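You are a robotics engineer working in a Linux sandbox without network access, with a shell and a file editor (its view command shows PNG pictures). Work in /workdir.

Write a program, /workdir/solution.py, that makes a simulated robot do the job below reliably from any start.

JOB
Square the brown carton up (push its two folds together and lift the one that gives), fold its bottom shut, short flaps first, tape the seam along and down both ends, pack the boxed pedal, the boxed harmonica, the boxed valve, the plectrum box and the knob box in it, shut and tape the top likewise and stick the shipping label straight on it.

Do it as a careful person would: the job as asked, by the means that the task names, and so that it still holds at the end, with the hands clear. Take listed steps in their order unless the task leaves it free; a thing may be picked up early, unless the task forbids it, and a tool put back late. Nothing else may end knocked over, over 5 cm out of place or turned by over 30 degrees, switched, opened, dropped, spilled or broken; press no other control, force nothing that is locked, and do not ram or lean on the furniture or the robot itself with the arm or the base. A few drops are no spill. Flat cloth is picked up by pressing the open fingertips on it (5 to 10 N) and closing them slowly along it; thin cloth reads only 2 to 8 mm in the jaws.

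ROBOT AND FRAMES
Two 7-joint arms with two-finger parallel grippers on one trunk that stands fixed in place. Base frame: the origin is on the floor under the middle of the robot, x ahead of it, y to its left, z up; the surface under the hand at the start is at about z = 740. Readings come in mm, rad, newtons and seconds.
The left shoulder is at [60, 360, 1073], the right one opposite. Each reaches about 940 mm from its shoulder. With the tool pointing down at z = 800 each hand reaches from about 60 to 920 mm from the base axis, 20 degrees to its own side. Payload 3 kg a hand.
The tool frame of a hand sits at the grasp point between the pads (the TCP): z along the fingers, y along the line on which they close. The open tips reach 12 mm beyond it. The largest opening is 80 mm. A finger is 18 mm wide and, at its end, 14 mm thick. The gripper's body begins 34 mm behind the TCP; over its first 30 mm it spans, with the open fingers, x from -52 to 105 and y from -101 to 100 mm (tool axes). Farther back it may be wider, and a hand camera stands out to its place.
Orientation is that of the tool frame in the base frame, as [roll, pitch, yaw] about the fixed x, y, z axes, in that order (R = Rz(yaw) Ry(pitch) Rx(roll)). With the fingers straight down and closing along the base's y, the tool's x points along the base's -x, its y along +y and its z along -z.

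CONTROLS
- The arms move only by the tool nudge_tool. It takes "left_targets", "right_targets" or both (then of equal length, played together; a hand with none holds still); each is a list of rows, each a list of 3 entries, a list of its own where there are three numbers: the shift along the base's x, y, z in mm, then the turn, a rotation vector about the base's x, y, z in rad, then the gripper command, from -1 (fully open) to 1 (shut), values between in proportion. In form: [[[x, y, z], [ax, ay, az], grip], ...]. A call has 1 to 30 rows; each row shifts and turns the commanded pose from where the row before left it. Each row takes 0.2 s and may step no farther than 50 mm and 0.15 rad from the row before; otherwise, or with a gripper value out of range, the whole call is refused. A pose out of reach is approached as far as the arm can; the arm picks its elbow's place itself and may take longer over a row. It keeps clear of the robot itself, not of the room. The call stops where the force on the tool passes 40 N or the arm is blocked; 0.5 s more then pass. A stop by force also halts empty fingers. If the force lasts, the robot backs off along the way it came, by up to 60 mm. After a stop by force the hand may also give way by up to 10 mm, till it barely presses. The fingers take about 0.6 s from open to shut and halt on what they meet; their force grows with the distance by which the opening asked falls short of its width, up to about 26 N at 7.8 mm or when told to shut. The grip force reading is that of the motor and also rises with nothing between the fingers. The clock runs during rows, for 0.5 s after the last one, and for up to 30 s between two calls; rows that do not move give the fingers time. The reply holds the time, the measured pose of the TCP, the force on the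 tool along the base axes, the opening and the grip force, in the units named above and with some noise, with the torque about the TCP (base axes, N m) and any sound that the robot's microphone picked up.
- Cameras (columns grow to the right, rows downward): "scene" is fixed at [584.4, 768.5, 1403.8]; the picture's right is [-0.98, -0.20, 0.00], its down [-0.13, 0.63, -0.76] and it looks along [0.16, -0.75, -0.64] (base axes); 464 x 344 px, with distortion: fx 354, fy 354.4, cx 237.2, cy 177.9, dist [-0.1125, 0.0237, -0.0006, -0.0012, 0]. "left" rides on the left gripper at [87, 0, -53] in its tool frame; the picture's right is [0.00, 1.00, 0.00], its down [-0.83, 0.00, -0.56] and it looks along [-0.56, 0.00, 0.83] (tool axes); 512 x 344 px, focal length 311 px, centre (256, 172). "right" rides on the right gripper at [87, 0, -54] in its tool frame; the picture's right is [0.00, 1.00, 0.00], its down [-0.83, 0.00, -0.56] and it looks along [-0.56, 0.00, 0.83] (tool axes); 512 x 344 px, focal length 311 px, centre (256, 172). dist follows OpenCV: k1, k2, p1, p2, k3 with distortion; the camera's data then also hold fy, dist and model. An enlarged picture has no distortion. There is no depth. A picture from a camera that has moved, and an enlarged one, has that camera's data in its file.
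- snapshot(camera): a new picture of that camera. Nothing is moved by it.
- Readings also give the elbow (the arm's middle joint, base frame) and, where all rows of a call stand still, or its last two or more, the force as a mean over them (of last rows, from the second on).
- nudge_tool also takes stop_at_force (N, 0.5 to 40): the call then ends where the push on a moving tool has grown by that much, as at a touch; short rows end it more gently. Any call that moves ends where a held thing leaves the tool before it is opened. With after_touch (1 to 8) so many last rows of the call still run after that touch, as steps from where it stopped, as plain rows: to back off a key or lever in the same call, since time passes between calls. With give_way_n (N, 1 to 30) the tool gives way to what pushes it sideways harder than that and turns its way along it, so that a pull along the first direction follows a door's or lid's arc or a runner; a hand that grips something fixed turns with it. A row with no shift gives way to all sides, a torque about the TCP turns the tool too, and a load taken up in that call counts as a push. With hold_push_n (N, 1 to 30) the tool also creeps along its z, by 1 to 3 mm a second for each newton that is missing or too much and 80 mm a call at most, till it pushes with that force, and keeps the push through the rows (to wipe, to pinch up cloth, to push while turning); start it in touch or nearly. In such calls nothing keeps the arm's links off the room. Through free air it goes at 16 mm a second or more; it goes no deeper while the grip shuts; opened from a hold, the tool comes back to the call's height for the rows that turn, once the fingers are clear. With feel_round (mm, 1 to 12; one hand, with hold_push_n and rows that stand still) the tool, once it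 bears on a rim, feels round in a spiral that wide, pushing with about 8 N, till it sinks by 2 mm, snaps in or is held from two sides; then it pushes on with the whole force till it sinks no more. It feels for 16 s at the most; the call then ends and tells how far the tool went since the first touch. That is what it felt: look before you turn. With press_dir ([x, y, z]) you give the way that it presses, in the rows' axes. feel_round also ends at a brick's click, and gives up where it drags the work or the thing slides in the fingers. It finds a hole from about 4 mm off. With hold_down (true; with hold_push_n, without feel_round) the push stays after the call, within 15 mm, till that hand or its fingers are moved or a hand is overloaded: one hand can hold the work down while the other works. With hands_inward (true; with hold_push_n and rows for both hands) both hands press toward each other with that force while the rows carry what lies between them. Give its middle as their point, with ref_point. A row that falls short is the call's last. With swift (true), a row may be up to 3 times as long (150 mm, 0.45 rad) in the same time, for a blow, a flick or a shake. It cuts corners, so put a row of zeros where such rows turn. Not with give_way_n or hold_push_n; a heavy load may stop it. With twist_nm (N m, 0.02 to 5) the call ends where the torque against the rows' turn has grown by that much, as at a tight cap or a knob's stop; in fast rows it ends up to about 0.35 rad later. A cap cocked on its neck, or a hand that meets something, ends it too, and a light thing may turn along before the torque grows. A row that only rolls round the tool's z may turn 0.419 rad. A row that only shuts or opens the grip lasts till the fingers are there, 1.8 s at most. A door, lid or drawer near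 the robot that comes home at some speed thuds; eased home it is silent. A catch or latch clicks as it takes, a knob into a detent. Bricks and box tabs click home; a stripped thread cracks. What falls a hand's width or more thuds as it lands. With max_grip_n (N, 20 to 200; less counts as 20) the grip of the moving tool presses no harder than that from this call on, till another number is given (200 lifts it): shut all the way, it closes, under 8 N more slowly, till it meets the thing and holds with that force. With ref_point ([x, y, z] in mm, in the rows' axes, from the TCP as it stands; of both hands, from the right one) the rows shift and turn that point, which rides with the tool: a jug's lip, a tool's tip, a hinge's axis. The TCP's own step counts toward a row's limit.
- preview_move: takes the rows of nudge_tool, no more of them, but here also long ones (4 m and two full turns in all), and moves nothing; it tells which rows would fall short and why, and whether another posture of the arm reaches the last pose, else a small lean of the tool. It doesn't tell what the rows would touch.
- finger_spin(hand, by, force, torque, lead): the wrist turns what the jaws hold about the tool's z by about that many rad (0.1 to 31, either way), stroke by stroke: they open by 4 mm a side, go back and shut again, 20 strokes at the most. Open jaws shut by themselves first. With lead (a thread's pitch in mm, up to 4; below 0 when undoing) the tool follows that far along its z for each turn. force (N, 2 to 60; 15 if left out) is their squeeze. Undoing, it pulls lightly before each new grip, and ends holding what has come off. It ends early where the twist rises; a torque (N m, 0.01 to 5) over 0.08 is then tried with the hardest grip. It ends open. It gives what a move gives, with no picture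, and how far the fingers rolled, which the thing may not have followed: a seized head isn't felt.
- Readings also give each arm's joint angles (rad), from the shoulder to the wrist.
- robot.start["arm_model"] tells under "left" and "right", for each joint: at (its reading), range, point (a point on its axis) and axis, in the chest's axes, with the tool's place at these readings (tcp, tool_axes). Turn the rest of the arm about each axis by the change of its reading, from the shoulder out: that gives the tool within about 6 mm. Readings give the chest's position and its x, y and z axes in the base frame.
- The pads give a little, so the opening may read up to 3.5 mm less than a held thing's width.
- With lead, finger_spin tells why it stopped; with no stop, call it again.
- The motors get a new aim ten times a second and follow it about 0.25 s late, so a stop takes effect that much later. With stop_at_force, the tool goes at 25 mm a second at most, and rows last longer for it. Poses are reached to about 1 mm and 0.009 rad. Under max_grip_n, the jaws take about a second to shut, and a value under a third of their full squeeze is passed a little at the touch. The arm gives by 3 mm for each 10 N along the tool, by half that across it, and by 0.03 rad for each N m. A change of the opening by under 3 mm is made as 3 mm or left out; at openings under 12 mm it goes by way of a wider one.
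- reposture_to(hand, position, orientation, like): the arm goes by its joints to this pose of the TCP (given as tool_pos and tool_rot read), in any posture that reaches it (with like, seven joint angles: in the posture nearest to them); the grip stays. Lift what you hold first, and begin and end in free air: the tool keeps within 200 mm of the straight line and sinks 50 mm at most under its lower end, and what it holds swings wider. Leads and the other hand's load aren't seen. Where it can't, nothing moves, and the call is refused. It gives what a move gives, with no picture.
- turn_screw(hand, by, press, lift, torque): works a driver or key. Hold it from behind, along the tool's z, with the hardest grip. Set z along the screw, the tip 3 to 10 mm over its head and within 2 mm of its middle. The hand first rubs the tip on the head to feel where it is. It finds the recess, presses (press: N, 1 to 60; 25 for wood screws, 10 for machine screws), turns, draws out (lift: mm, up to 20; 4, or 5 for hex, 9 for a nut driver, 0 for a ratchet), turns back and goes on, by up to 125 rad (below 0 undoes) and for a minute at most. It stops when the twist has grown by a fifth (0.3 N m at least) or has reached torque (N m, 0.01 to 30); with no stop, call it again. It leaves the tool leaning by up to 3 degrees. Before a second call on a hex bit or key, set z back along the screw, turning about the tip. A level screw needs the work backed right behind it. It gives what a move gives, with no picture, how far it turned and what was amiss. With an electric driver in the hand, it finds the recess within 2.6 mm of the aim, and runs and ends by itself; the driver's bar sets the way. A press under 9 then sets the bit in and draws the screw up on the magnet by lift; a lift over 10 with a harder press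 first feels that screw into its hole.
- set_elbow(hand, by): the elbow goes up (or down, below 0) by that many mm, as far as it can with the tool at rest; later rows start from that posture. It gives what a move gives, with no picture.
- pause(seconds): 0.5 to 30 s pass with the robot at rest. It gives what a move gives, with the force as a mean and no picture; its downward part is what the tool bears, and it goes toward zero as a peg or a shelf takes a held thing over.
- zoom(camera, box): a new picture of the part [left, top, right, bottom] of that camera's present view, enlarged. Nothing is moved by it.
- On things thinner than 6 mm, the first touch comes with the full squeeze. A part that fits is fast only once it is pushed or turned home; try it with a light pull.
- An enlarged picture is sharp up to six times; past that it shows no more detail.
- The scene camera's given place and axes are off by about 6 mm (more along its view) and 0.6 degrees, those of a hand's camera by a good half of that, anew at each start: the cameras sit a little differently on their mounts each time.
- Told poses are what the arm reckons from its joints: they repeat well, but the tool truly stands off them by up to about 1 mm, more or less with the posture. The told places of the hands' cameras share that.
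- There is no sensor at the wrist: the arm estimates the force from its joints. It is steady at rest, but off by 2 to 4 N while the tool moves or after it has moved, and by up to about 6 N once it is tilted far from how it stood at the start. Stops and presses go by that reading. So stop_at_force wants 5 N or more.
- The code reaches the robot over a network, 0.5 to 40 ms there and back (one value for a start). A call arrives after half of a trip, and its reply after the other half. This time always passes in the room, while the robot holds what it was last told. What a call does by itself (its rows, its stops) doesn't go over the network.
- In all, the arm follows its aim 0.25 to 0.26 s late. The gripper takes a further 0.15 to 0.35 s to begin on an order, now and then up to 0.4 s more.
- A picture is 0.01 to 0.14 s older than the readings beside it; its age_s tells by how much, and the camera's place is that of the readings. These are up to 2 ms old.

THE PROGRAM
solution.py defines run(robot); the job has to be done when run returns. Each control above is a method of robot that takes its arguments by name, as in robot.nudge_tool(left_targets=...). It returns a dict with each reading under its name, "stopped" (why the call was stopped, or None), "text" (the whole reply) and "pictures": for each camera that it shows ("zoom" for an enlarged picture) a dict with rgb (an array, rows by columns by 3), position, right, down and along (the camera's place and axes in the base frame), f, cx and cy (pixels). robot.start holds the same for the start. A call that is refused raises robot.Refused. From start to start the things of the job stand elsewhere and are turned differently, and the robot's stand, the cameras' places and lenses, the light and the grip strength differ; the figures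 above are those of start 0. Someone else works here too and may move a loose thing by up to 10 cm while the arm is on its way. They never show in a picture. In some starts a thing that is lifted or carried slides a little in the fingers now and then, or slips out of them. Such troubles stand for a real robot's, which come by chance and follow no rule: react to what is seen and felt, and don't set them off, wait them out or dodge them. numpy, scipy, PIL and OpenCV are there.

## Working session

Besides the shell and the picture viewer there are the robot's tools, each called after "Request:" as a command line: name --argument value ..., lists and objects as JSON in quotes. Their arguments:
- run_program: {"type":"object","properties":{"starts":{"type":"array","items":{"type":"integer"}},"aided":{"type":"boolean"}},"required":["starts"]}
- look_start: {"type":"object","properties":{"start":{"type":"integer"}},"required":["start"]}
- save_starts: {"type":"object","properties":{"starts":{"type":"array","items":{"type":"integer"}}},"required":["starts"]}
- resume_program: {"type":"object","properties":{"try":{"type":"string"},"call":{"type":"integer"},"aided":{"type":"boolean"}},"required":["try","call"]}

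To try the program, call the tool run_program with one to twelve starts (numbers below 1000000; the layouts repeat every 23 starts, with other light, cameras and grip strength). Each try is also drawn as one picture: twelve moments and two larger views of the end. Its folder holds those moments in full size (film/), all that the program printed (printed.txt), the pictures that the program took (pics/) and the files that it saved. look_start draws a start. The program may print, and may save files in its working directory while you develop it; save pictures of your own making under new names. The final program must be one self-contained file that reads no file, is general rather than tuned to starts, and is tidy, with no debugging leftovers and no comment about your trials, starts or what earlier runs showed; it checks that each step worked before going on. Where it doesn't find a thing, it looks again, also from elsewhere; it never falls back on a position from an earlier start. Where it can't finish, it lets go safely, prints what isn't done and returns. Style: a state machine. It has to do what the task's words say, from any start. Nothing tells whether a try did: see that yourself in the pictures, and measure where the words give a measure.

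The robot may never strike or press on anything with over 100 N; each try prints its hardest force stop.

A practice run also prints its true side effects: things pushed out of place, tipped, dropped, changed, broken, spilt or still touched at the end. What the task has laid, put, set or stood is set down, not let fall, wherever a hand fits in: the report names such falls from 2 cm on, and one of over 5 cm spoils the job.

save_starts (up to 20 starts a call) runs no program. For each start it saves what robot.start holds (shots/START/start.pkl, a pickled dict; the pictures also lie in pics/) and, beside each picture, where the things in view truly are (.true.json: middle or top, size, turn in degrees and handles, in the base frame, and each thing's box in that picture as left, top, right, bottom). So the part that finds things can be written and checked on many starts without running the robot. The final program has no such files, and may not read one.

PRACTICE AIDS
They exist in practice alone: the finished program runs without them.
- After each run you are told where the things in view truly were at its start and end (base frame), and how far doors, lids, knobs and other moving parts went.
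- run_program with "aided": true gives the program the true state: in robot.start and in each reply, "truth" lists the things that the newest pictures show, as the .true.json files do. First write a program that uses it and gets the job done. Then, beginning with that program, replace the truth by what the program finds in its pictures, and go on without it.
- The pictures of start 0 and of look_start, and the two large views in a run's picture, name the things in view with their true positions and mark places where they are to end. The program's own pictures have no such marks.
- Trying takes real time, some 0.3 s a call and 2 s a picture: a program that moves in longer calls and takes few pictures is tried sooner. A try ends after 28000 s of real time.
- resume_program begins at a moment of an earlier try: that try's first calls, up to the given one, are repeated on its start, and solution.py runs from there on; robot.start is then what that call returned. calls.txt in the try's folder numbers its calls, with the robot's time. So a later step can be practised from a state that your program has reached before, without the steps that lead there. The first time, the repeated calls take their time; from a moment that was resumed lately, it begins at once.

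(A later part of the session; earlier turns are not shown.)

```bash
cd /workdir; cat src/p4_things.py
```

```text
# ---------------------------------------------------------------------------- the things of the job

def rectangle(half_x, half_y, z, length):
    corners = [(half_x, half_y, z), (-half_x, half_y, z), (-half_x, -half_y, z), (half_x, -half_y, z)]
    return cut_up(zip(corners, corners[1:] + corners[:1]), length)


def circle(x, y, z, radius, count):
    points = [(x + radius * cosd(angle), y + radius * sind(angle), z) for angle in np.linspace(0, 360, count + 1)]
    return np.array(list(zip(points, points[1:])))


def flat_outline(length):
    """Edges and slots of the flat carton about its middle; its folds lie to the left and right."""
    def point(x, y):
        return x, y, np.interp(y, (35, 185), (752.5, 747.3))

    edges = [(point(-47, 185.3), point(47, 185.3)), (point(-50, -185.7), point(50, -185.7))]
    for sign in (1, -1):
        for hinge, tip, right, left in ((50.5, 126.7, -182.4, 32.8), (47, 122.8, 37.2, 182)):
            edges.append((point(sign * tip, right), point(sign * tip, left)))
            edges += [(point(sign * (hinge + 4), y), point(sign * (tip - 2), y)) for y in (right, left)]
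    return cut_up(edges, length)


# The tape gun lies on its side; its frame has the roll's hub in the origin and the roller ahead.
GUN_OUTLINE = np.vstack([circle(0, 0, 794, 36.5, 16), circle(0, 0, 794, 54.8, 20),
                         cut_up([((-182, y, 781), (-70, y, 781)) for y in (-16, -37.5)], 20),
                         [((-187.5, -20, 781), (-187.5, -34, 781))]])
GUN_GRIP = vec(-77, -26.7, 770)
GUN_SLANT = 17.4                        # of the fingers on the handle, so that its tail rests on the hand
ROLLER = vec(-175.5, -33.3, 55.7)       # middle of the gun's roller, in the frame of the tool that holds it
BOARD_LEVEL = 746.0
BENCH_LEVEL = 880.0                     # of the benches at both ends of the table
LABEL_LEVEL = 815.0
LABEL_ASIDE = 36.0                      # of the stuck label's middle from the seam
SHUT = (90, 90, 90, 90)                 # angles of the flaps under the tape
AJAR = (90, 90, 45, 45)                 # and as they spring back without it
CORNERS = np.array(list(itertools.product((-0.5, 0.5), repeat=3)))

# Logarithms of red / green and green / blue, less those of the carton.
COLOURS = {"card": (0.03, 0.05), "pale": (-0.2, -0.28), "red": (0.72, -0.19), "teal": (-0.72, -0.3),
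           "yellow": (-0.03, 0.85), "orange": (0.36, 0.6), "blue": (-0.52, -0.78)}


@dataclass(frozen=True)
class Goods:
    name: str
    size: tuple
    colour: str


GOODS = PEDAL, HARMONICA, VALVE, PLECTRUMS, KNOBS = (
    Goods("boxed pedal", (100, 50, 36), "teal"), Goods("boxed harmonica", (105, 30, 22), "red"),
    Goods("boxed valve", (72, 26, 26), "yellow"), Goods("plectrum box", (42, 36, 20), "orange"),
    Goods("knob box", (42, 40, 24), "blue"))

# The goods are stacked in the middle, where the hand fits in and no flap sweeps: toward the near end, to the left, top.
PACKING = {PEDAL: (-1, 10, 790), HARMONICA: (-14, 10, 812), VALVE: (16, 10, 816),
           PLECTRUMS: (0, -12, 838), KNOBS: (0, 33, 838)}


@dataclass(frozen=True)
class Block:
    centre: np.ndarray
    axes: np.ndarray
    size: tuple

    def corners(self):
        return self.centre + CORNERS * self.size @ self.axes.T

    def pieces(self):
        return self.centre + block_outline(self.size) @ self.axes.T

    def top(self):
        return self.corners()[:, 2].max()

    def resting_on(self, levels):
        """The block laid flat on the nearest of the levels, if it all but lies there."""
        z = min((level + self.size[2] / 2 for level in levels), key=lambda z: abs(z - self.centre[2] - 2))
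        if abs(z - self.centre[2]) > 8 or self.axes[2, 2] < cosd(12):
            return self
        return Block(vec(*self.centre[:2], z), frame(Z, x=self.axes[:, 0]), self.size)

    def hides(self, points, eye):
        start, ray = (points - self.centre) @ self.axes, (eye - points) @ self.axes + 1e-9
        half = vec(*self.size) / 2 - 0.3
        enter, leave = np.sort([(-half - start) / ray, (half - start) / ray], axis=0)
        return np.maximum(enter.max(1), 0) < np.minimum(leave.min(1), 1)


@functools.cache
def block_outline(size):
    edges = [(a * size, b * size) for a, b in itertools.combinations(CORNERS, 2) if np.sum(a != b) == 1]
    return cut_up([(a + (b - a) * 0.04, b + (a - b) * 0.04) for a, b in edges if math.dist(a, b) > 10], max(size) / 4)


def in_sight(pieces, blocks, eye):
    return ~np.any([block.hides(pieces.mean(1), eye) for block in blocks], axis=0)


@dataclass(frozen=True)
class Carton:
    """The opened carton. Its stance is "lying" (open toward the robot), "bottom up" or "upright".

    flaps are the angles of the near, far, left and right upper flap: 0 upright, 90 shut, below 0 spread.
    skew is what the corners lack of a right angle.
    """
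    x: float
    y: float
    yaw: float
    stance: str
    flaps: tuple = (0, 0, 0, 0)
    skew: float = 0

    @property
    def near(self):
        return rot(Z, self.yaw) @ -X

    @property
    def left(self):
        return rot(Z, self.yaw) @ Y

    @property
    def shut(self):
        return self.flaps == SHUT

    @property
    def rim(self):
        return TABLE + (103 if self.stance == "upright" else 177)

    def point(self, near, left, up):
        """A point given from the middle of the rim."""
        return vec(self.x, self.y, self.rim + up) + near * self.near + left * self.left

    def on_flap(self, outward, angle, radius, proud):
        """The point radius from the hinge of the flap on the outward side and proud of its middle plane."""
        half, height = (111.75, -4) if abs(outward @ self.near) > 0.7 else (76.7, 0)
        return (self.point(0, 0, height) + outward * (half - radius * sind(angle) + proud * cosd(angle))
                + Z * (radius * cosd(angle) + proud * sind(angle)))

    def blocks(self):
        """The four upper flaps, the walls and the lower flaps."""
        axes, middle = rot(Z, self.yaw), self.point(0, 0, -50.5)
        if self.stance == "lying":
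            axes, middle[2] = axes @ np.column_stack([-Y, Z, -X]), TABLE + 1.75 + 76.75 * cosd(self.skew)
        across, up = axes @ vec(sind(self.skew), cosd(self.skew), 0), axes[:, 2]
        sides = [(sign * 111.75 * axes[:, 0], across, 150, 47) for sign in (-1, 1)]
        sides += [(sign * 76.75 * across, axes[:, 0], 220, 50.5) for sign in (1, -1)]
        upper, walls, lower = [], [], []
        for (offset, along, width, half), angle in zip(sides, self.flaps):
            outward = unit(offset - along * (offset @ along))
            walls.append(Block(middle + offset, np.column_stack([along, up, outward]), (width, 2 * half, 3.5)))
            for flaps, end, fold in ((upper, up, angle), (lower, -up, 90 if self.stance == "upright" else 0)):
                away = end * cosd(fold) - outward * sind(fold)
                flaps.append(Block(middle + offset + half * end + 38.3 * away,
                                   np.column_stack([along, away, np.cross(along, away)]), (width - 6, 75, 3.5)))
        return upper + walls + lower


# ---------------------------------------------------------------------------- finding them

def camera_aim(hand, target, distance, tilt, bearing, turn):
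    """The aim that puts the camera at distance from target, tilted from above toward bearing.

    A bearing of 0 is the robot's side and 90 its left; turn is that of the hand about the vertical.
    """
    mounted = np.column_stack([Y, vec(-0.826, 0, -0.5636), vec(-0.5636, 0, 0.826)])
    homeward = unit((shoulder(hand) - target) * vec(1, 1, 0))
    for give in np.arange(0, 1.5, 0.03):
        back = unit(vec(-cosd(bearing) * sind(tilt), sind(bearing) * sind(tilt), cosd(tilt)) + give * homeward)
        camera = frame(-back, x=np.cross(rot(Z, turn) @ X, -back))
        axes = Rotation.from_matrix(camera @ mounted.T).as_matrix()
        aim = Aim(target + distance * back - axes @ vec(87, 0, -53.5), axes, 80)
        if in_reach(hand, aim):
            break
    return aim


def hull_of(pixels):
    return cv2.convexHull(pixels.astype(np.float32))


def overlap(hull, pixels):
    """Shared area of a hull and that of the pixels, as a share of the area that they cover."""
    other = hull_of(pixels)
    shared = cv2.intersectConvexConvex(hull, other)[0]
    return shared / (cv2.contourArea(hull) + cv2.contourArea(other) - shared)


class Eyes:
    """Finds the things of the job with the hands' cameras."""

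    def __init__(self, arms):
        self.arms = arms
        self.mount = {hand: np.zeros(6) for hand in SIDE}
        self.brown = {}

    def snap(self, hand):
        self.arms.move(hand, Aim(), wait=2)
        return View(self.arms.robot.snapshot(camera=hand)["pictures"][hand], self.mount[hand])

    def look(self, hand, target, distance, tilt, bearing, turn):
        aim, now = camera_aim(hand, target, distance, tilt, bearing, turn), self.arms.aim[hand]
        rise = aim.at[2] - now.at[2]
        corner = leaned(hand, now.moved(rise * Z) if rise > 0 else aim.moved(-rise * Z))
        self.arms.move(hand, *([corner] if min(aim.at[2], now.at[2]) < 1030 else []), aim)
        return self.snap(hand)

    def fit(self, views, pieces, pose):
        """Pose (x, y, yaw) and support of an outline that lies about at pose."""
        return adjust(views, lambda trial: [view.project(placed(pieces, trial)) for view in views], pose, vec(4, 4, 2))

    def patches(self, hand, view, colour):
        """Hulls of the patches of one colour."""
        tint = cv2.GaussianBlur(view.channels, (0, 0), 0.8)[..., 1:] / 2 - self.brown[hand]
        nearest = np.linalg.norm(tint[:, :, None] - vec(*COLOURS.values()), axis=-1).argmin(-1)
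        mask = ((nearest == list(COLOURS).index(colour)) & (view.channels[..., 0] > 3.2)).astype(np.uint8)
        square = np.ones((2, 2), np.uint8)
        mask = cv2.dilate(cv2.erode(mask, square, anchor=(0, 0)), square, anchor=(1, 1))
        count, labels = cv2.connectedComponents(cv2.dilate(mask, np.ones((3, 3), np.uint8)))
        found = [np.argwhere((labels == label) & (mask > 0))[:, ::-1] for label in range(1, count)]
        return [hull_of(pixels) for pixels in found if len(pixels) > 60]

    def flat(self, guess):
        """Pose of the flat carton, looked for around the guess and then to either side of it."""
        for aside in (0, 150, -150):
            view = self.look("left", vec(guess[0], guess[1] + aside, TABLE), 470, 8, 0, -180)
            _, pose = search(view, flat_outline(70), vec(guess[0], guess[1] + aside, 0), 140, 35, 5, 12)
            pose, support = self.fit([view], flat_outline(35), pose)
            if support > 0.5:
                return pose
        raise Setback("the flat carton is not to be seen")

    def calibrate(self, hand, flat):
        """Learn how a camera sits, and how it sees brown, from three sides of the flat carton."""
        side, middle, pieces = SIDE[hand], vec(flat[0], flat[1], 750), flat_outline(35)
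        self.mount[hand] = np.zeros(6)
        views = [self.look(hand, middle - 25 * X, 380, 0, 0, -180 * side),
                 self.look(hand, middle, 420, 25, 70 * side, -90 * side),
                 self.look(hand, middle, 380, 32, 0, 0)]
        corners, seen = rectangle(110, 170, 750, 400)[:, 0], []
        for view in views:
            pose = search(view, pieces, flat, 15, 2)[1]

            def strokes(mount):
                view.remount(mount)
                return [view.project(placed(pieces, pose))]

            mount, support = adjust([view], strokes, np.zeros(6), vec(4, 4, 6, 0.4, 0.4, 0.4), (4, 3, 2, 1.5))
            if support < 0.6:
                raise Setback(f"the {hand} camera does not see the flat carton where it was")
            view.remount(mount)
            seen.append(view.project(placed(corners, pose)))

        def misses(values):
            for view in views:
                view.remount(values[3:])
            pixels = [view.project(placed(corners, values[:3])) for view in views]
            return np.r_[np.ravel(np.subtract(pixels, seen)), values[3:6] / 4, values[6:] / 0.25]

        values = least_squares(misses, np.r_[flat, np.zeros(6)]).x
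        if np.abs(misses(values)).max() > 4:
            raise Setback("the flat carton moved between two pictures")
        self.mount[hand] = values[3:]
        spots = placed(vec(*itertools.product(range(-40, 41, 5), range(-120, 121, 5), [750])), flat)
        self.brown[hand] = np.median(views[0].sample(views[0].channels, views[0].project(spots)), axis=0)[1:] / 2
        return values[:3]

    def board(self, flat):
        """Pose of the board with the goods, to the left of the flat carton, and of the table's corner beside it."""
        rim = np.vstack([rectangle(155, 85, 749, 50), rectangle(151, 81, 749, 50)])
        edges = cut_up([((0, -4, TABLE), (0, -250, TABLE)), ((190, 0, TABLE), (4, 0, TABLE))], 25)
        inward = 7 * np.cross(Z, unit(edges[:, 1] - edges[:, 0]))
        corners = vec(*itertools.product(flat[0] - np.arange(40, 330, 4), flat[1] + np.arange(330, 590, 4), [0]))
        for bearing, distance in ((0, 430), (0, 520), (90, 520)):
            view = self.look("left", vec(flat[0], flat[1] + 330, TABLE), distance, 14, bearing, -90)
            warmth = cv2.blur(view.channels[..., 1:].sum(-1), (5, 5))       # the table is browner than the floor
            inner, outer = (view.project(corners[:, None] + edges.mean(1) + side * inward) for side in (1, -1))
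            steps = np.clip(view.sample(warmth, inner) - view.sample(warmth, outer), -0.3, 0.3)
            rough = corners[(steps * view.shows(inner) * view.shows(outer)).sum(1).argmax()]
            corner, backing = self.fit([view], edges, search(view, edges, rough, 9, 2)[1])
            board, support = self.fit([view], rim, search(view, rim, corner + vec(205, -140, 0), 55, 20, 4, 12)[1])
            if min(support, backing) > 0.4:
                return board, corner
        raise Setback("the goods board is not to be seen near the table's corner")

    def gun(self, guess):
        """Pose of the tape gun, which has to lie on its side."""
        for aside, distance in ((0, 330), (0, 480), (180, 480), (-120, 480)):
            view = self.look("right", vec(guess[0] - 40, guess[1] + aside, 780), distance, 12, 0, 90)
            for hull in self.patches("right", view, "red"):
                spots = view.on_level(hull[:, 0], 794)[:, :2].astype(np.float32)
                (x, y), radius = cv2.minEnclosingCircle(spots)
                if 28 < radius < 48 and cv2.contourArea(spots) > 2.2 * radius ** 2:
                    pose, support = self.fit([view], GUN_OUTLINE, search(view, GUN_OUTLINE, vec(x, y, 0), 6, 180)[1])
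                    if support > 0.6:
                        return vec(pose[0], pose[1], wrapped(pose[2], 360))
        raise Setback("the tape gun is not to be seen lying on the table")

    def gun_lies_at(self, pose):
        """Whether the right camera, from where it is, shows the gun's hub in its place."""
        view = self.snap("right")
        hub = view.project(placed(circle(0, 0, 794, 36.5, 16)[:, 0], pose))
        return any(overlap(hull, hub) > 0.6 for hull in self.patches("right", view, "red"))

    def label(self, guess, distance):
        """Pose of the label on its feeder; its free end points back along its x."""
        outline = rectangle(57, 38, LABEL_LEVEL, 25)
        for further, bearing in ((0, 40), (100, 0), (200, 80)):
            view = self.look("right", vec(*guess[:2], LABEL_LEVEL), distance + further, 18, bearing, 90)
            rough = search(view, outline, vec(guess[0], guess[1], 0), 140, 50, 4, 12)[1]
            pose, support = self.fit([view], outline, rough)
            if support > 0.45:
                return pose
        raise Setback("the label is not to be seen on its feeder")

    def stuck_label(self, carton):
        """Pose of the label on the shut carton."""
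        outline, guess = rectangle(57, 38, carton.rim + 2, 25), vec(*carton.point(0, LABEL_ASIDE, 0)[:2], carton.yaw)
        for tilt, bearing in ((10, 90), (30, 0)):
            view = self.look("left", vec(*guess[:2], carton.rim), 280, tilt, bearing, -90)
            pose, support = self.fit([view], outline, search(view, outline, guess, 30, 15)[1])
            if support > 0.5:
                return pose
        raise Setback("the label is not to be seen on the carton")

    def carton(self, guess):
        """The opened carton, with the angles of its flaps and corners."""
        middle = vec(guess.x, guess.y, 830 if guess.stance == "lying" else guess.rim - 20)
        found = []
        for distance, bearing, reach, turn in ((380, 40, 21, 6), (450, 10, 120, 30), (420, 70, 120, 90)):
            views = [self.look("left", middle, distance, 10, 90, -90),
                     self.look("left", middle, distance, 45, bearing, -bearing)]
            carton, support = fit_carton(views, guess, reach, turn)
            again = any(np.allclose(other, (carton.x, carton.y, 2 * carton.yaw), atol=5) for other in found)
            if support > (0.35 if again else 0.43 if guess.shut else 0.55):
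                return carton
            found.append((carton.x, carton.y, 2 * carton.yaw))
        raise Setback("the carton is not to be seen as it should stand")

    def goods(self, item, places):
        """The block that an item fills; it is looked for at each of the places in turn."""
        for place, tilt in itertools.chain(zip(places, itertools.repeat(18)), zip(places, itertools.repeat(50))):
            first = self.look("left", place, 380, tilt, 0, 0)
            for hull in self.likely(first, item, place):
                spot = first.on_level(hull[:, 0].mean(0), place[2])
                second = self.look("left", spot, 230 if spot[2] < 775 else 260, 18, 90, -90)
                for other in self.likely(second, item, spot):
                    block = fit_goods([first, second], [hull, other], item, spot)
                    if block:
                        return block
        raise Setback(f"the {item.name} is not to be seen")

    def lies_at(self, item, block):
        """Whether the left camera, from where it is, shows an item in its place."""
        view = self.snap("left")
        corners = view.project(block.corners())
        return any(overlap(hull, pixels) > 0.7 for hull in self.patches("left", view, item.colour)
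                   for pixels in (corners, corners[1::2]))

    def likely(self, view, item, place):
        """Up to two patches that have an item's colour and about its size, the nearest to the place first."""
        found = []
        for hull in self.patches("left", view, item.colour):
            spots = view.on_level(hull[:, 0], place[2]).astype(np.float32)
            if 0.3 < cv2.contourArea(spots[:, :2].copy()) / (item.size[0] * item.size[1]) < 3.5:
                found.append((math.dist(spots.mean(0), place), hull))
        return [hull for _, hull in sorted(found, key=lambda entry: entry[0])[:2]]

    def tape_cover(self, carton):
        """The shares of the seam, and of the way down the near and the far end, that show tape."""
        def share(view, spots):
            blue = view.sample(cv2.blur(view.channels[..., 2], (3, 3)) / 2, view.project(
                spots[:, None] + vec(-55, -12, 12, 55)[:, None] * carton.left))
            return float(np.mean(blue[:, 1:3].min(1) - blue[:, ::3].mean(1) > 0.12))

        above = self.look("left", carton.point(40, 0, 0), 330, 40, 0, 0)
        beyond = self.look("left", carton.point(-113, 0, -25), 260, 62, 125, -125)
        return (share(above, np.linspace(carton.point(-108, 0, 2), carton.point(108, 0, 2), 36)),
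                share(above, np.linspace(carton.point(113.5, 0, -6), carton.point(113.5, 0, -50), 12)),
                share(beyond, np.linspace(carton.point(-113.5, 0, -6), carton.point(-113.5, 0, -50), 12)))


def fit_carton(views, guess, reach, turn):
    """The carton as two pictures show it, and the support for that."""
    def visible(view, carton, parts=slice(None)):
        blocks = carton.blocks()
        pieces = np.vstack([block.pieces() for block in blocks[parts]])
        return pieces, in_sight(pieces, blocks, view.eye)

    def evidence(carton, parts=slice(None)):
        total = 0
        for view in views:
            pieces, sight = visible(view, carton, parts)
            strokes = view.project(pieces)
            sight &= view.shows(strokes).all(-1)
            total += np.log((view.contrast(strokes, 1.2) + 0.008) / 0.03)[sight].sum()
        return total

    def with_flap(carton, index, angle):
        return replace(carton, flaps=carton.flaps[:index] + (angle,) + carton.flaps[index + 1:])

    def slid(carton, view, reach, turn):
        pieces, sight = visible(view, carton)
        pieces = placed(pieces[sight] - vec(carton.x, carton.y, 0), (0, 0, -carton.yaw))
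        x, y, yaw = search(view, pieces[::1 if reach < 30 else 2], vec(carton.x, carton.y, carton.yaw), reach, turn,
                           3 if reach < 30 else 6)[1]
        return replace(carton, x=x, y=y, yaw=yaw)

    def bent(carton):
        if carton.stance == "lying":
            return max((replace(carton, skew=skew) for skew in round(carton.skew) + np.arange(-20, 21, 2)), key=evidence)
        for index in () if guess.shut else (2, 3, 0, 1):
            carton = max((with_flap(carton, index, angle) for angle in np.arange(-75, 100, 2.5)),
                         key=lambda trial: evidence(trial, slice(index, index + 1)) - surprise(trial))
        return carton

    def surprise(carton):
        return sum(2 * math.sqrt(max(0, abs(angle - expected) - 12)) for angle, expected in zip(carton.flaps, guess.flaps))

    carton = max((bent(slid(guess, view, reach, turn)) for view in views), key=lambda trial: evidence(trial) - surprise(trial))
    carton = bent(slid(carton, views[0], 6, 2))
    sights = [visible(view, carton)[1] for view in views]

    def carton_at(values):
        return Carton(*values[:3], carton.stance, SHUT if guess.shut else tuple(values[3:7]), values[7])

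    def strokes(values):
        pieces = np.vstack([block.pieces() for block in carton_at(values).blocks()])
        return [view.project(pieces[sight]) for view, sight in zip(views, sights)]

    values, support = adjust(views, strokes, vec(carton.x, carton.y, carton.yaw, *carton.flaps, carton.skew),
                             vec(3, 3, 1, 3, 3, 3, 3, 2), (2, 1.5))
    return carton_at(values), support


def fit_goods(views, hulls, item, place):
    """The block that a patch in each of two pictures shows, or None where the two disagree."""
    ways = vec(*((cosd(angle), sind(angle)) for angle in range(0, 360, 10))).T
    extents = np.hstack([(hull[:, 0] @ ways).max(0) + 0.5 for hull in hulls])
    spots = views[-1].on_level(hulls[-1][:, 0], place[2])[:, :2].astype(np.float32)
    (x, y), sides, yaw = cv2.minAreaRect(spots)
    yaw += 90 * (sides[0] < sides[1])

    def block_at(values, size):
        return Block(values[:3], Rotation.from_euler("xyz", values[3:], degrees=True).as_matrix(), size)

    def misses(values, size):
        """A patch holds the lit top, and may hold the shaded sides."""
        reach = np.hstack([view.project(block_at(values, size).corners()) @ ways for view in views])
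        top, whole = reach[1::2].max(0), reach.max(0)
        return np.r_[extents - np.clip(extents, top, whole), 0.05 * (extents - top), values[3:5]]

    def refined(size):
        fit = min((least_squares(misses, vec(x, y, place[2], 0, 0, yaw + aside), args=(size,), loss="soft_l1")
                   for aside in (0, 90)), key=lambda trial: trial.cost)
        lid = rectangle(size[0] / 2, size[1] / 2, size[2] / 2, max(size) / 5)

        def strokes(values):
            block = block_at(values, size)
            return [view.project(block.centre + lid @ block.axes.T) for view in views]

        values, support = adjust(views, strokes, fit.x, vec(2, 2, 2, 0.2, 0.2, 2), (3, 2))
        return support - np.abs(misses(values, size)).mean() / 2, block_at(values, size)

    long, wide, high = item.size
    score, block = max(map(refined, {(long, wide, high), (long, high, wide), (wide, high, long)}),
                       key=lambda entry: entry[0])
    return block if score > 0.2 else None
```

```bash
cd /workdir; sed -n 1,380p src/p5_job.py
```

```text
# ---------------------------------------------------------------------------- poses of the hands

def pointing(way, lean, camera):
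    """Fingers down, leaning by lean toward way; the camera is on the side given."""
    return frame(way * sind(lean) - Z * cosd(lean), x=camera)


def touching(hand, point, normal, axes):
    """Shut fingertips on a point of a surface that has this normal."""
    for _ in range(3):
        aim = Aim(point - axes @ vec(9 * np.clip(-normal @ axes[:, 0] / 0.15, -1, 1), 0, 12), axes, 0)
        axes = leaned(hand, aim).axes
    return aim


def clamping(point, turn, half, spin):
    """Both hands' fingertips on the walls that stand half to either side of point, spun about that line."""
    way = vec(sind(spin), 0, -cosd(spin))
    return both(lambda hand, side: Aim(point + turn @ Y * side * (half + 13.6),
                                       turn @ frame(way * sind(12) - side * Y * cosd(12), x=-way), 40))


def shifted(stage, shift):
    """A stage with each hand moved by shift(side)."""
    return {hand: leaned(hand, aim.moved(shift(SIDE[hand]))) for hand, aim in stage.items()}


def raised(stage, height):
    return shifted(stage, lambda side: height * Z)


def gun_grip(gun, roll=0):
    """The right hand on the handle of the gun that lies at this pose."""
    return Aim(placed(GUN_GRIP, gun), rot(Z, gun[2]) @ rot(X, -roll) @ rot(Y, -GUN_SLANT) @ DOWN, 50)


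def goods_grip(block, bench, height):
    """The left hand on a block, at about this height over its top, and the width held.

    It leans as little as the arm's reach allows, and the bench whose upper corner is given. A small block
    may be taken by either pair of sides, and be drawn away from the bench by the closing fingers.
    """
    top, floor, small, options = block.top(), block.corners()[:, 2].min(), block.size[0] < 50, []
    for axis, drawn in itertools.product((0, 1), (0, 6, 12)) if small else [(0, 0)]:
        along, width = unit(block.axes[:, axis] * vec(1, 1, 0)), block.size[1 - axis]
        along *= np.sign(along @ vec(0.4, 1, 0))
        across, opening = np.cross(Z, along), width + 14 + 2 * drawn
        middle = block.centre - drawn * np.sign(across.sum()) * across
        for pitch, roll in itertools.product(range(12, 46, 3), range(-26, 27)):
            axes = rot(along, roll) @ pointing(along, pitch, along)
            tips = np.abs(axes[2]) @ (9, opening / 2 + 14, 12)      # how far the open fingers reach under the TCP
            aim = Aim(vec(*middle[:2], max(top + height - 6 * sind(abs(roll)), floor + 2 + tips)), axes, opening)
            bite = top - aim.at[2] + np.abs(axes[2]) @ (4, -width / 2, 12)
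            outside = aim.at + HAND @ axes.T
            gap = min(((outside - bench) * vec(-1, -1, 1)).max(1).min(), outside[:, 2].min() - BOARD_LEVEL)
            if bite > 5 and in_reach("left", aim, 702):
                cost = abs(roll) + abs(pitch - 18) / 2 + 4 * axis + drawn / 2 + 3 * max(0, 10 - gap) + 3 * max(0, 10 - bite)
                options.append((cost, aim, width))
    if not options:
        raise Setback("it lies out of reach")
    return min(options, key=lambda option: option[0])[1:]


def label_grip(tip, forward, pitch):
    """The right hand with its fingertips at tip, pointing forward and down, one finger over the other.

    It is slewed in the plane of its pads, which lifts its camera over the bench on the right.
    """
    axes = frame(forward * cosd(pitch) - Z * sind(pitch), x=np.cross(forward, Z)) @ rot(Y, 20)
    return Aim(tip - 12 * axes[:, 2], axes)


# ---------------------------------------------------------------------------- the job

class Job:
    """The state machine. Each state is a method that does one step, checks it, and returns the next state."""

    TRIES = 4

    def __init__(self, robot):
        self.arms = Arms(robot)
        self.eyes = Eyes(self.arms)
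        self.flat = vec(690, 0, 0)          # poses (x, y, yaw) as last seen
        self.board = self.gun = self.gun_place = self.label = None
        self.edge = self.left_end = None    # of the table
        self.carton = None
        self.roller = ROLLER
        self.packed = {}                    # blocks in the carton, by item
        self.held = None                    # item in the left hand, and where it was taken from
        self.places = []                    # where the next item is to be looked for
        self.to_do = ["square the carton", "stand the carton on end", "fold the bottom", "tape the bottom",
                      "turn the carton upright", *(f"pack the {item.name}" for item in GOODS),
                      "fold the top", "tape the top", "stick the label on"]

    def run(self):
        state, tries = self.survey, Counter()
        while state:
            key = state, len(self.to_do)
            tries[key] += 1
            if tries[key] > self.TRIES * (2 if state == self.pick else 1):
                break
            try:
                state = state()
            except (Setback, self.arms.robot.Refused) as trouble:
                print(f"{state.__name__}: {trouble}")
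                state = self.recover(state)
        self.let_go()
        print("Not done: " + ", ".join(self.to_do) if self.to_do else "The carton is packed, taped and labelled.")

    def done(self, step):
        if step in self.to_do:
            self.to_do.remove(step)

    def next_step(self):
        """The state that begins the first step that is still to do."""
        return {"square": self.align, "stand": self.stand, "fold": self.spread_long, "tape": self.take_gun,
                "turn": self.turn_upright, "pack": self.spread_long, "stick": self.take_label}[self.to_do[0].split()[0]]

    @property
    def end(self):
        return "top" if self.carton.stance == "upright" else "bottom"

    def back_off(self):
        for hand in SIDE:
            self.arms.resync(hand)
            aim = self.arms.aim[hand]
            if aim.at[2] < 1000:
                self.arms.move(hand, aim.backed(15), aim.backed(15).moved(60 * Z), step=15, strict=False)

    def recover(self, state):
        """Get the hands clear after a setback, and choose the state that tries again."""
        self.back_off()
        if self.holds_gun():
            self.arms.park("left")
            return self.return_gun
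        if self.held and self.arms.pose("left").opening > 15:
            return self.put_back
        self.held = None
        self.arms.park()
        return {self.fold_short: self.spread_long, self.fold_long: self.spread_long, self.tape: self.take_gun,
                self.return_gun: self.tidy_gun, self.stow: self.pick, self.put_back: self.pick,
                self.stick_label: self.take_label}.get(state, state)

    def let_go(self):
        try:
            if self.holds_gun():
                self.return_gun()
            if self.held:
                self.put_back()
        except (Setback, self.arms.robot.Refused):
            self.back_off()
        self.arms.park()

    def see_carton(self, **expected):
        self.arms.park("right")
        self.carton = self.eyes.carton(replace(self.carton, **expected))
        return self.carton

    def room(self, points):
        """How far the nearest of these points is from the goods board or the gun's roll."""
        beside = np.abs((points - vec(*self.board[:2], 0)) @ rot(Z, self.board[2]))[:, :2] - (155, 85)
        return min(beside.max(1).min(), np.linalg.norm(points[:, :2] - self.gun[:2], axis=1).min() - 55)

    def work_place(self, stance):
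        """Where the carton has to stand for the gun to reach both its ends."""
        x = min(self.edge + 150, 662 if stance == "upright" else 675)
        return Carton(x, self.lane(78.5), -8, stance)

    def lane(self, half):
        """Where along y a carton this wide keeps off the gun, and the wrist that clamps it off the bench on the left."""
        return float(np.clip(-15, self.gun_place[1] + 190, self.left_end - 335 - half))

    # ------------------------------------------------------------------------ squaring

    def survey(self):
        arms, eyes = self.arms, self.eyes
        arms.park()
        self.flat = eyes.calibrate("left", eyes.flat(self.flat))
        self.board, (self.edge, self.left_end, _) = eyes.board(self.flat)
        arms.park("left")
        self.flat = eyes.calibrate("right", self.flat)
        self.gun = eyes.gun(self.flat + vec(60, -260, 0))
        self.label = eyes.label(self.gun + vec(-30, -170, 0), 330)
        if self.gun_place is None:
            places = [self.gun + vec(x, y, 0) for x in range(-40, 41, 4) for y in range(0, 41, 4) if math.hypot(x, y) < 42]
            self.gun_place = max(places, key=lambda pose: min(self.feeder_gap(gun_grip(pose)), 6)
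                                 - 0.05 * math.dist(pose, self.gun) - 0.02 * pose[1])
        arms.park("right")
        return self.align

    def align(self):
        """Slide the flat carton to lie square with the table's edge, with room for a finger at each fold."""
        arms = self.arms
        needs = np.vstack([flat_outline(25)[:, 0], vec((-34, 209, 0), (34, 209, 0), (-34, -209, 0), (-6, -209, 0))])
        goal = max((vec(self.edge + x, (self.gun[1] + self.board[1]) / 2 + y, 0)
                    for x in range(135, 156, 10) for y in range(-70, 40, 2)),
                   key=lambda pose: min(self.room(placed(needs, pose)), 12) - 0.02 * math.dist(pose[:2], self.flat[:2]))
        self.flat = self.eyes.flat(self.flat)
        if (self.room(placed(needs, self.flat)) > min(self.room(placed(needs, goal)) - 2, 4)
                and 130 < self.flat[0] - self.edge < 162 and abs(self.flat[2]) < 5):
            return self.square

        def pressing(pose, heights):
            return both(lambda hand, side: Aim(placed(vec(0, 115 * side, heights[hand]), pose),
                                               rot(Z, pose[2]) @ pointing(X, 8, side * Y), 0))

        heights = dict.fromkeys(SIDE, 772)
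        arms.go(raised(pressing(self.flat, heights), 120), pressing(self.flat, heights), step=30)
        for hand in SIDE:
            if not arms.shift(hand, -20 * Z, step=3, stop_at_force=6):
                raise Setback("the flat carton is not under the fingers")
            heights[hand] = arms.pose(hand).at[2] - 3
        arms.go(pressing(self.flat, heights), pressing(goal, heights), step=6, turn=2, strict=False)
        arms.go(raised(pressing(goal, heights), 150), step=25)
        arms.park("right")
        self.flat = goal
        return self.align

    def square(self):
        """Push the two folds together and lift the right one, which gives."""
        def spot(left, ahead, up):
            return Aim(placed(vec(ahead, 75 + left, TABLE + up), self.flat))

        def lifting(angle, squeeze):
            return {"left": spot(118 - squeeze, 0, 15),
                    "right": spot(squeeze - 119 - 150 * cosd(angle), -20, 11.75 + 150 * sind(angle))}

        arms, turn = self.arms, rot(Z, self.flat[2])
        beside = {"left": Aim(spot(125, 0, 15).at, turn @ pointing(-Y, 8, Y), 40),
                  "right": Aim(spot(-275, -20, 17).at, turn @ pointing(X, 15, -Y), 0)}
        arms.go(raised(beside, 130), raised(beside, 25), step=30)
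        if arms.go(beside, step=5, stop_at_force=8):
            arms.go(raised(beside, 130))
            return self.survey
        arms.go(lifting(2, 14), step=2.5)
        arms.go(lifting(10, 14), step=2)
        arms.go(*map(lifting, (15, 20, 25, 30, 40, 50, 60), (10, 6, 3, 1, 0, 0, 0)), step=8)
        arms.pause(8)
        arms.move("right", *(lifting(*step)["right"] for step in ((50, 0), (40, -2), (30, -8), (25, -25))), step=10)
        arms.go({"left": spot(140, 0, 200), "right": spot(-290, -20, 200)})
        self.carton = Carton(*placed(vec(0, 12, 0), self.flat)[:2], self.flat[2], "lying", skew=55)
        try:
            self.see_carton()
        except Setback:
            return self.align
        return self.overbend

    def overbend(self):
        """Hold the lowest flap down and bend the corners past square, so that they spring back to it."""
        arms, carton = self.arms, self.carton
        ahead, left = -carton.near, carton.left

        def spot(leftward, forward, up):
            return vec(carton.x, carton.y, TABLE + up) + (leftward + 76.75 * sind(carton.skew)) * left + forward * ahead

        def pushing(angle):
            if angle <= 90:
                return Aim(spot(-121 - 150 * cosd(angle), -10, 7 + 150 * sind(angle)), frame(-Z, x=-left), 0)
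            return Aim(spot(-110 - 140 * cosd(angle) - 15 * sind(angle), -10, 3.5 + 140 * sind(angle) - 15 * cosd(angle)),
                       pointing(left, (angle - 80) / 2, -left), 0)

        angle, flat_hand = 90 - carton.skew, pointing(ahead, 60, -ahead)
        start = pushing(angle).moved(-18 * left)
        arms.go({"left": Aim(spot(60, -220, 200), frame(-Z, x=-ahead), 0), "right": start.moved(70 * Z - 60 * left)})
        arms.move("left", Aim(spot(-40, -190, 80), flat_hand), Aim(spot(-40, -160, 32)), Aim(spot(-40, -118, 26)))
        if not arms.shift("left", -22 * Z, step=3, stop_at_force=6):
            raise Setback("the lowest flap is not under the fingers")
        arms.shift("left", -6 * Z, step=3)
        arms.move("right", start.moved(40 * Z), start, step=20)
        arms.move("right", *map(pushing, [*np.arange(angle, 90, 10), 90, 100, 110, 120, 130, 140]), step=10)
        arms.pause(12)
        arms.move("right", *map(pushing, (130, 120, 110, 100, 90, 80)), pushing(75).moved(70 * Z - 30 * left), step=15)
        arms.move("left", Aim(spot(-40, -122, 30)), Aim(spot(-40, -190, 60)), Aim(spot(0, -230, 200), frame(-Z, x=-ahead)))
        x, y, _ = spot(0, 0, 0)
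        if self.see_carton(x=x, y=y, skew=2).skew > 5:
            return self.overbend
        self.done("square the carton")
        return self.tidy_gun

    # ------------------------------------------------------------------------ turning the carton

    def tumble(self, half, spin, point, yaw, goal, goal_yaw, height):
        """Clamp the carton at point, tip it a quarter turn away from the robot, and set that point down at goal."""
        def hands(where, turn, gap=-4.5):
            return clamping(where, turn, half + gap, spin)

        arms, first, last = self.arms, rot(Z, yaw), rot(Z, goal_yaw) @ rot(Y, 90)
        if arms.aim["right"].at[2] > 1000:
            arms.go(hands(point + 160 * Z, first, 45))
        arms.go(hands(point, first, 22), step=25)
        loose = arms.force("left") - arms.force("right")
        arms.go(hands(point, first), step=4, wait=2)
        if (arms.force("left") - arms.force("right") - loose) @ first @ Y < 6:
            arms.go(hands(point, first, 30), hands(point + 160 * Z, first, 45), step=20)
            raise Setback("the carton is not between the hands")
        middle = vec((point[0] + goal[0]) / 2, goal[1], height)
        arms.go(hands(point + 12 * Z, first), hands(vec(*point[:2], height), first), hands(middle, np.eye(3)),
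                step=10, turn=2.3)
        arms.go(*(hands(middle, rot(Y, angle)) for angle in range(10, 91, 10)), turn=4)
        arms.go(hands(goal + 30 * Z, last), hands(goal, last), step=8, turn=2.3)
        arms.go(hands(goal, last, 22), step=6)
        return hands(goal + 190 * Z, last, 45), hands(goal + 200 * Z, rot(Y, spin - 45), 60)

    def stand(self):
        """Stand the carton on its upper flaps, so that its bottom is up."""
        carton = self.see_carton()
        self.arms.park()
        point = vec(carton.x, carton.y, TABLE + 118.5) + 15 * carton.near - 40 * sind(carton.skew) * carton.left
        x, y = self.edge + 145, self.lane(113.5)
        self.arms.go(*self.tumble(113.5, 42, point, carton.yaw, vec(x + 40, y, TABLE + 141), 0, 930))
        self.carton = Carton(x, y, -90, "bottom up")
        self.done("stand the carton on end")
        return self.turn

    def turn(self):
        """Carry the carton by one short flap to its work place, with the seam toward the robot."""
        arms, carton, goal = self.arms, self.see_carton(), self.work_place("bottom up")
        if math.dist((carton.x, carton.y), (goal.x, goal.y)) < 12 and abs(carton.yaw - goal.yaw) < 3.5:
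            return self.spread_long

        def pinching(share, lift, opening=None):
            x, y, yaw = np.add((1 - share) * vec(carton.x, carton.y, carton.yaw), share * vec(goal.x, goal.y, goal.yaw))
            now = replace(carton, x=x, y=y, yaw=yaw)
            return Aim(now.on_flap(now.near, carton.flaps[0], 55, 0) + lift * Z, frame(-Z, x=now.left), opening)

        arms.move("left", pinching(0, 90, 44), pinching(0, 45))
        if arms.move("left", pinching(0, 0), step=5, stop_at_force=8) or not 0.8 < arms.grip("left", 0) < 8:
            arms.grip("left", 44)
            raise Setback("the short flap is not between the fingers")
        arms.move("left", pinching(0, 8), *(pinching(share, 12) for share in np.linspace(0, 1, 12)), pinching(1, 0), step=10)
        arms.grip("left", 30)
        arms.shift("left", 80 * Z)
        self.carton = replace(goal, flaps=carton.flaps)
        return self.turn

    def turn_upright(self):
        """Tip the carton over its far end, and once more, onto its taped bottom."""
        carton, goal = self.see_carton(), self.work_place("upright")
        self.arms.park()
        x = goal.x + 35
        self.tumble(78.5, 45, carton.point(30, 0, -37), carton.yaw, vec(x, goal.y, TABLE + 143), 0, 952)
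        self.arms.go(*self.tumble(78.5, 85, vec(x - 52, goal.y, TABLE + 158.5), 0,
                                  goal.point(-45, 0, -8), goal.yaw, 935))
        self.carton = goal
        self.see_carton()
        self.done("turn the carton upright")
        return self.spread_long

    # ------------------------------------------------------------------------ flaps

    def spread(self, axis, angles, farthest, axes_at):
        """Bend two opposite flaps outward, both at once so that the carton stays where it is."""
        arms, carton = self.arms, self.carton

        def hands(angle):
            def aim(hand, side):
                outward = side * axis
                return touching(hand, carton.on_flap(outward, angle, 62, -2),
                                -outward * cosd(angle) - Z * sind(angle), axes_at(hand, outward, angle))
            return both(aim)

        first = max(angles) + 8
        if first > 30:
            self.pry_open(axis, angles)
            first = 12
        else:
            arms.go(shifted(hands(first), lambda side: 70 * Z + 130 * side * carton.left), raised(hands(first), 60))
            arms.go(hands(first), step=20)
        arms.go(*map(hands, np.linspace(first, farthest, 10)), step=8)
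        arms.pause(12)
        arms.go(raised(hands(farthest * 0.62), 20), step=15)
        arms.go(raised(hands(farthest * 0.62), 90), step=20)
        arms.go(shifted(hands(farthest * 0.62), lambda side: 130 * Z + 150 * side * carton.left))

    def pry_open(self, axis, angles):
        raise Setback("the flaps are folded")

    def spread_long(self):
        carton = self.see_carton()
        if max(carton.flaps[2:]) < -28:
```

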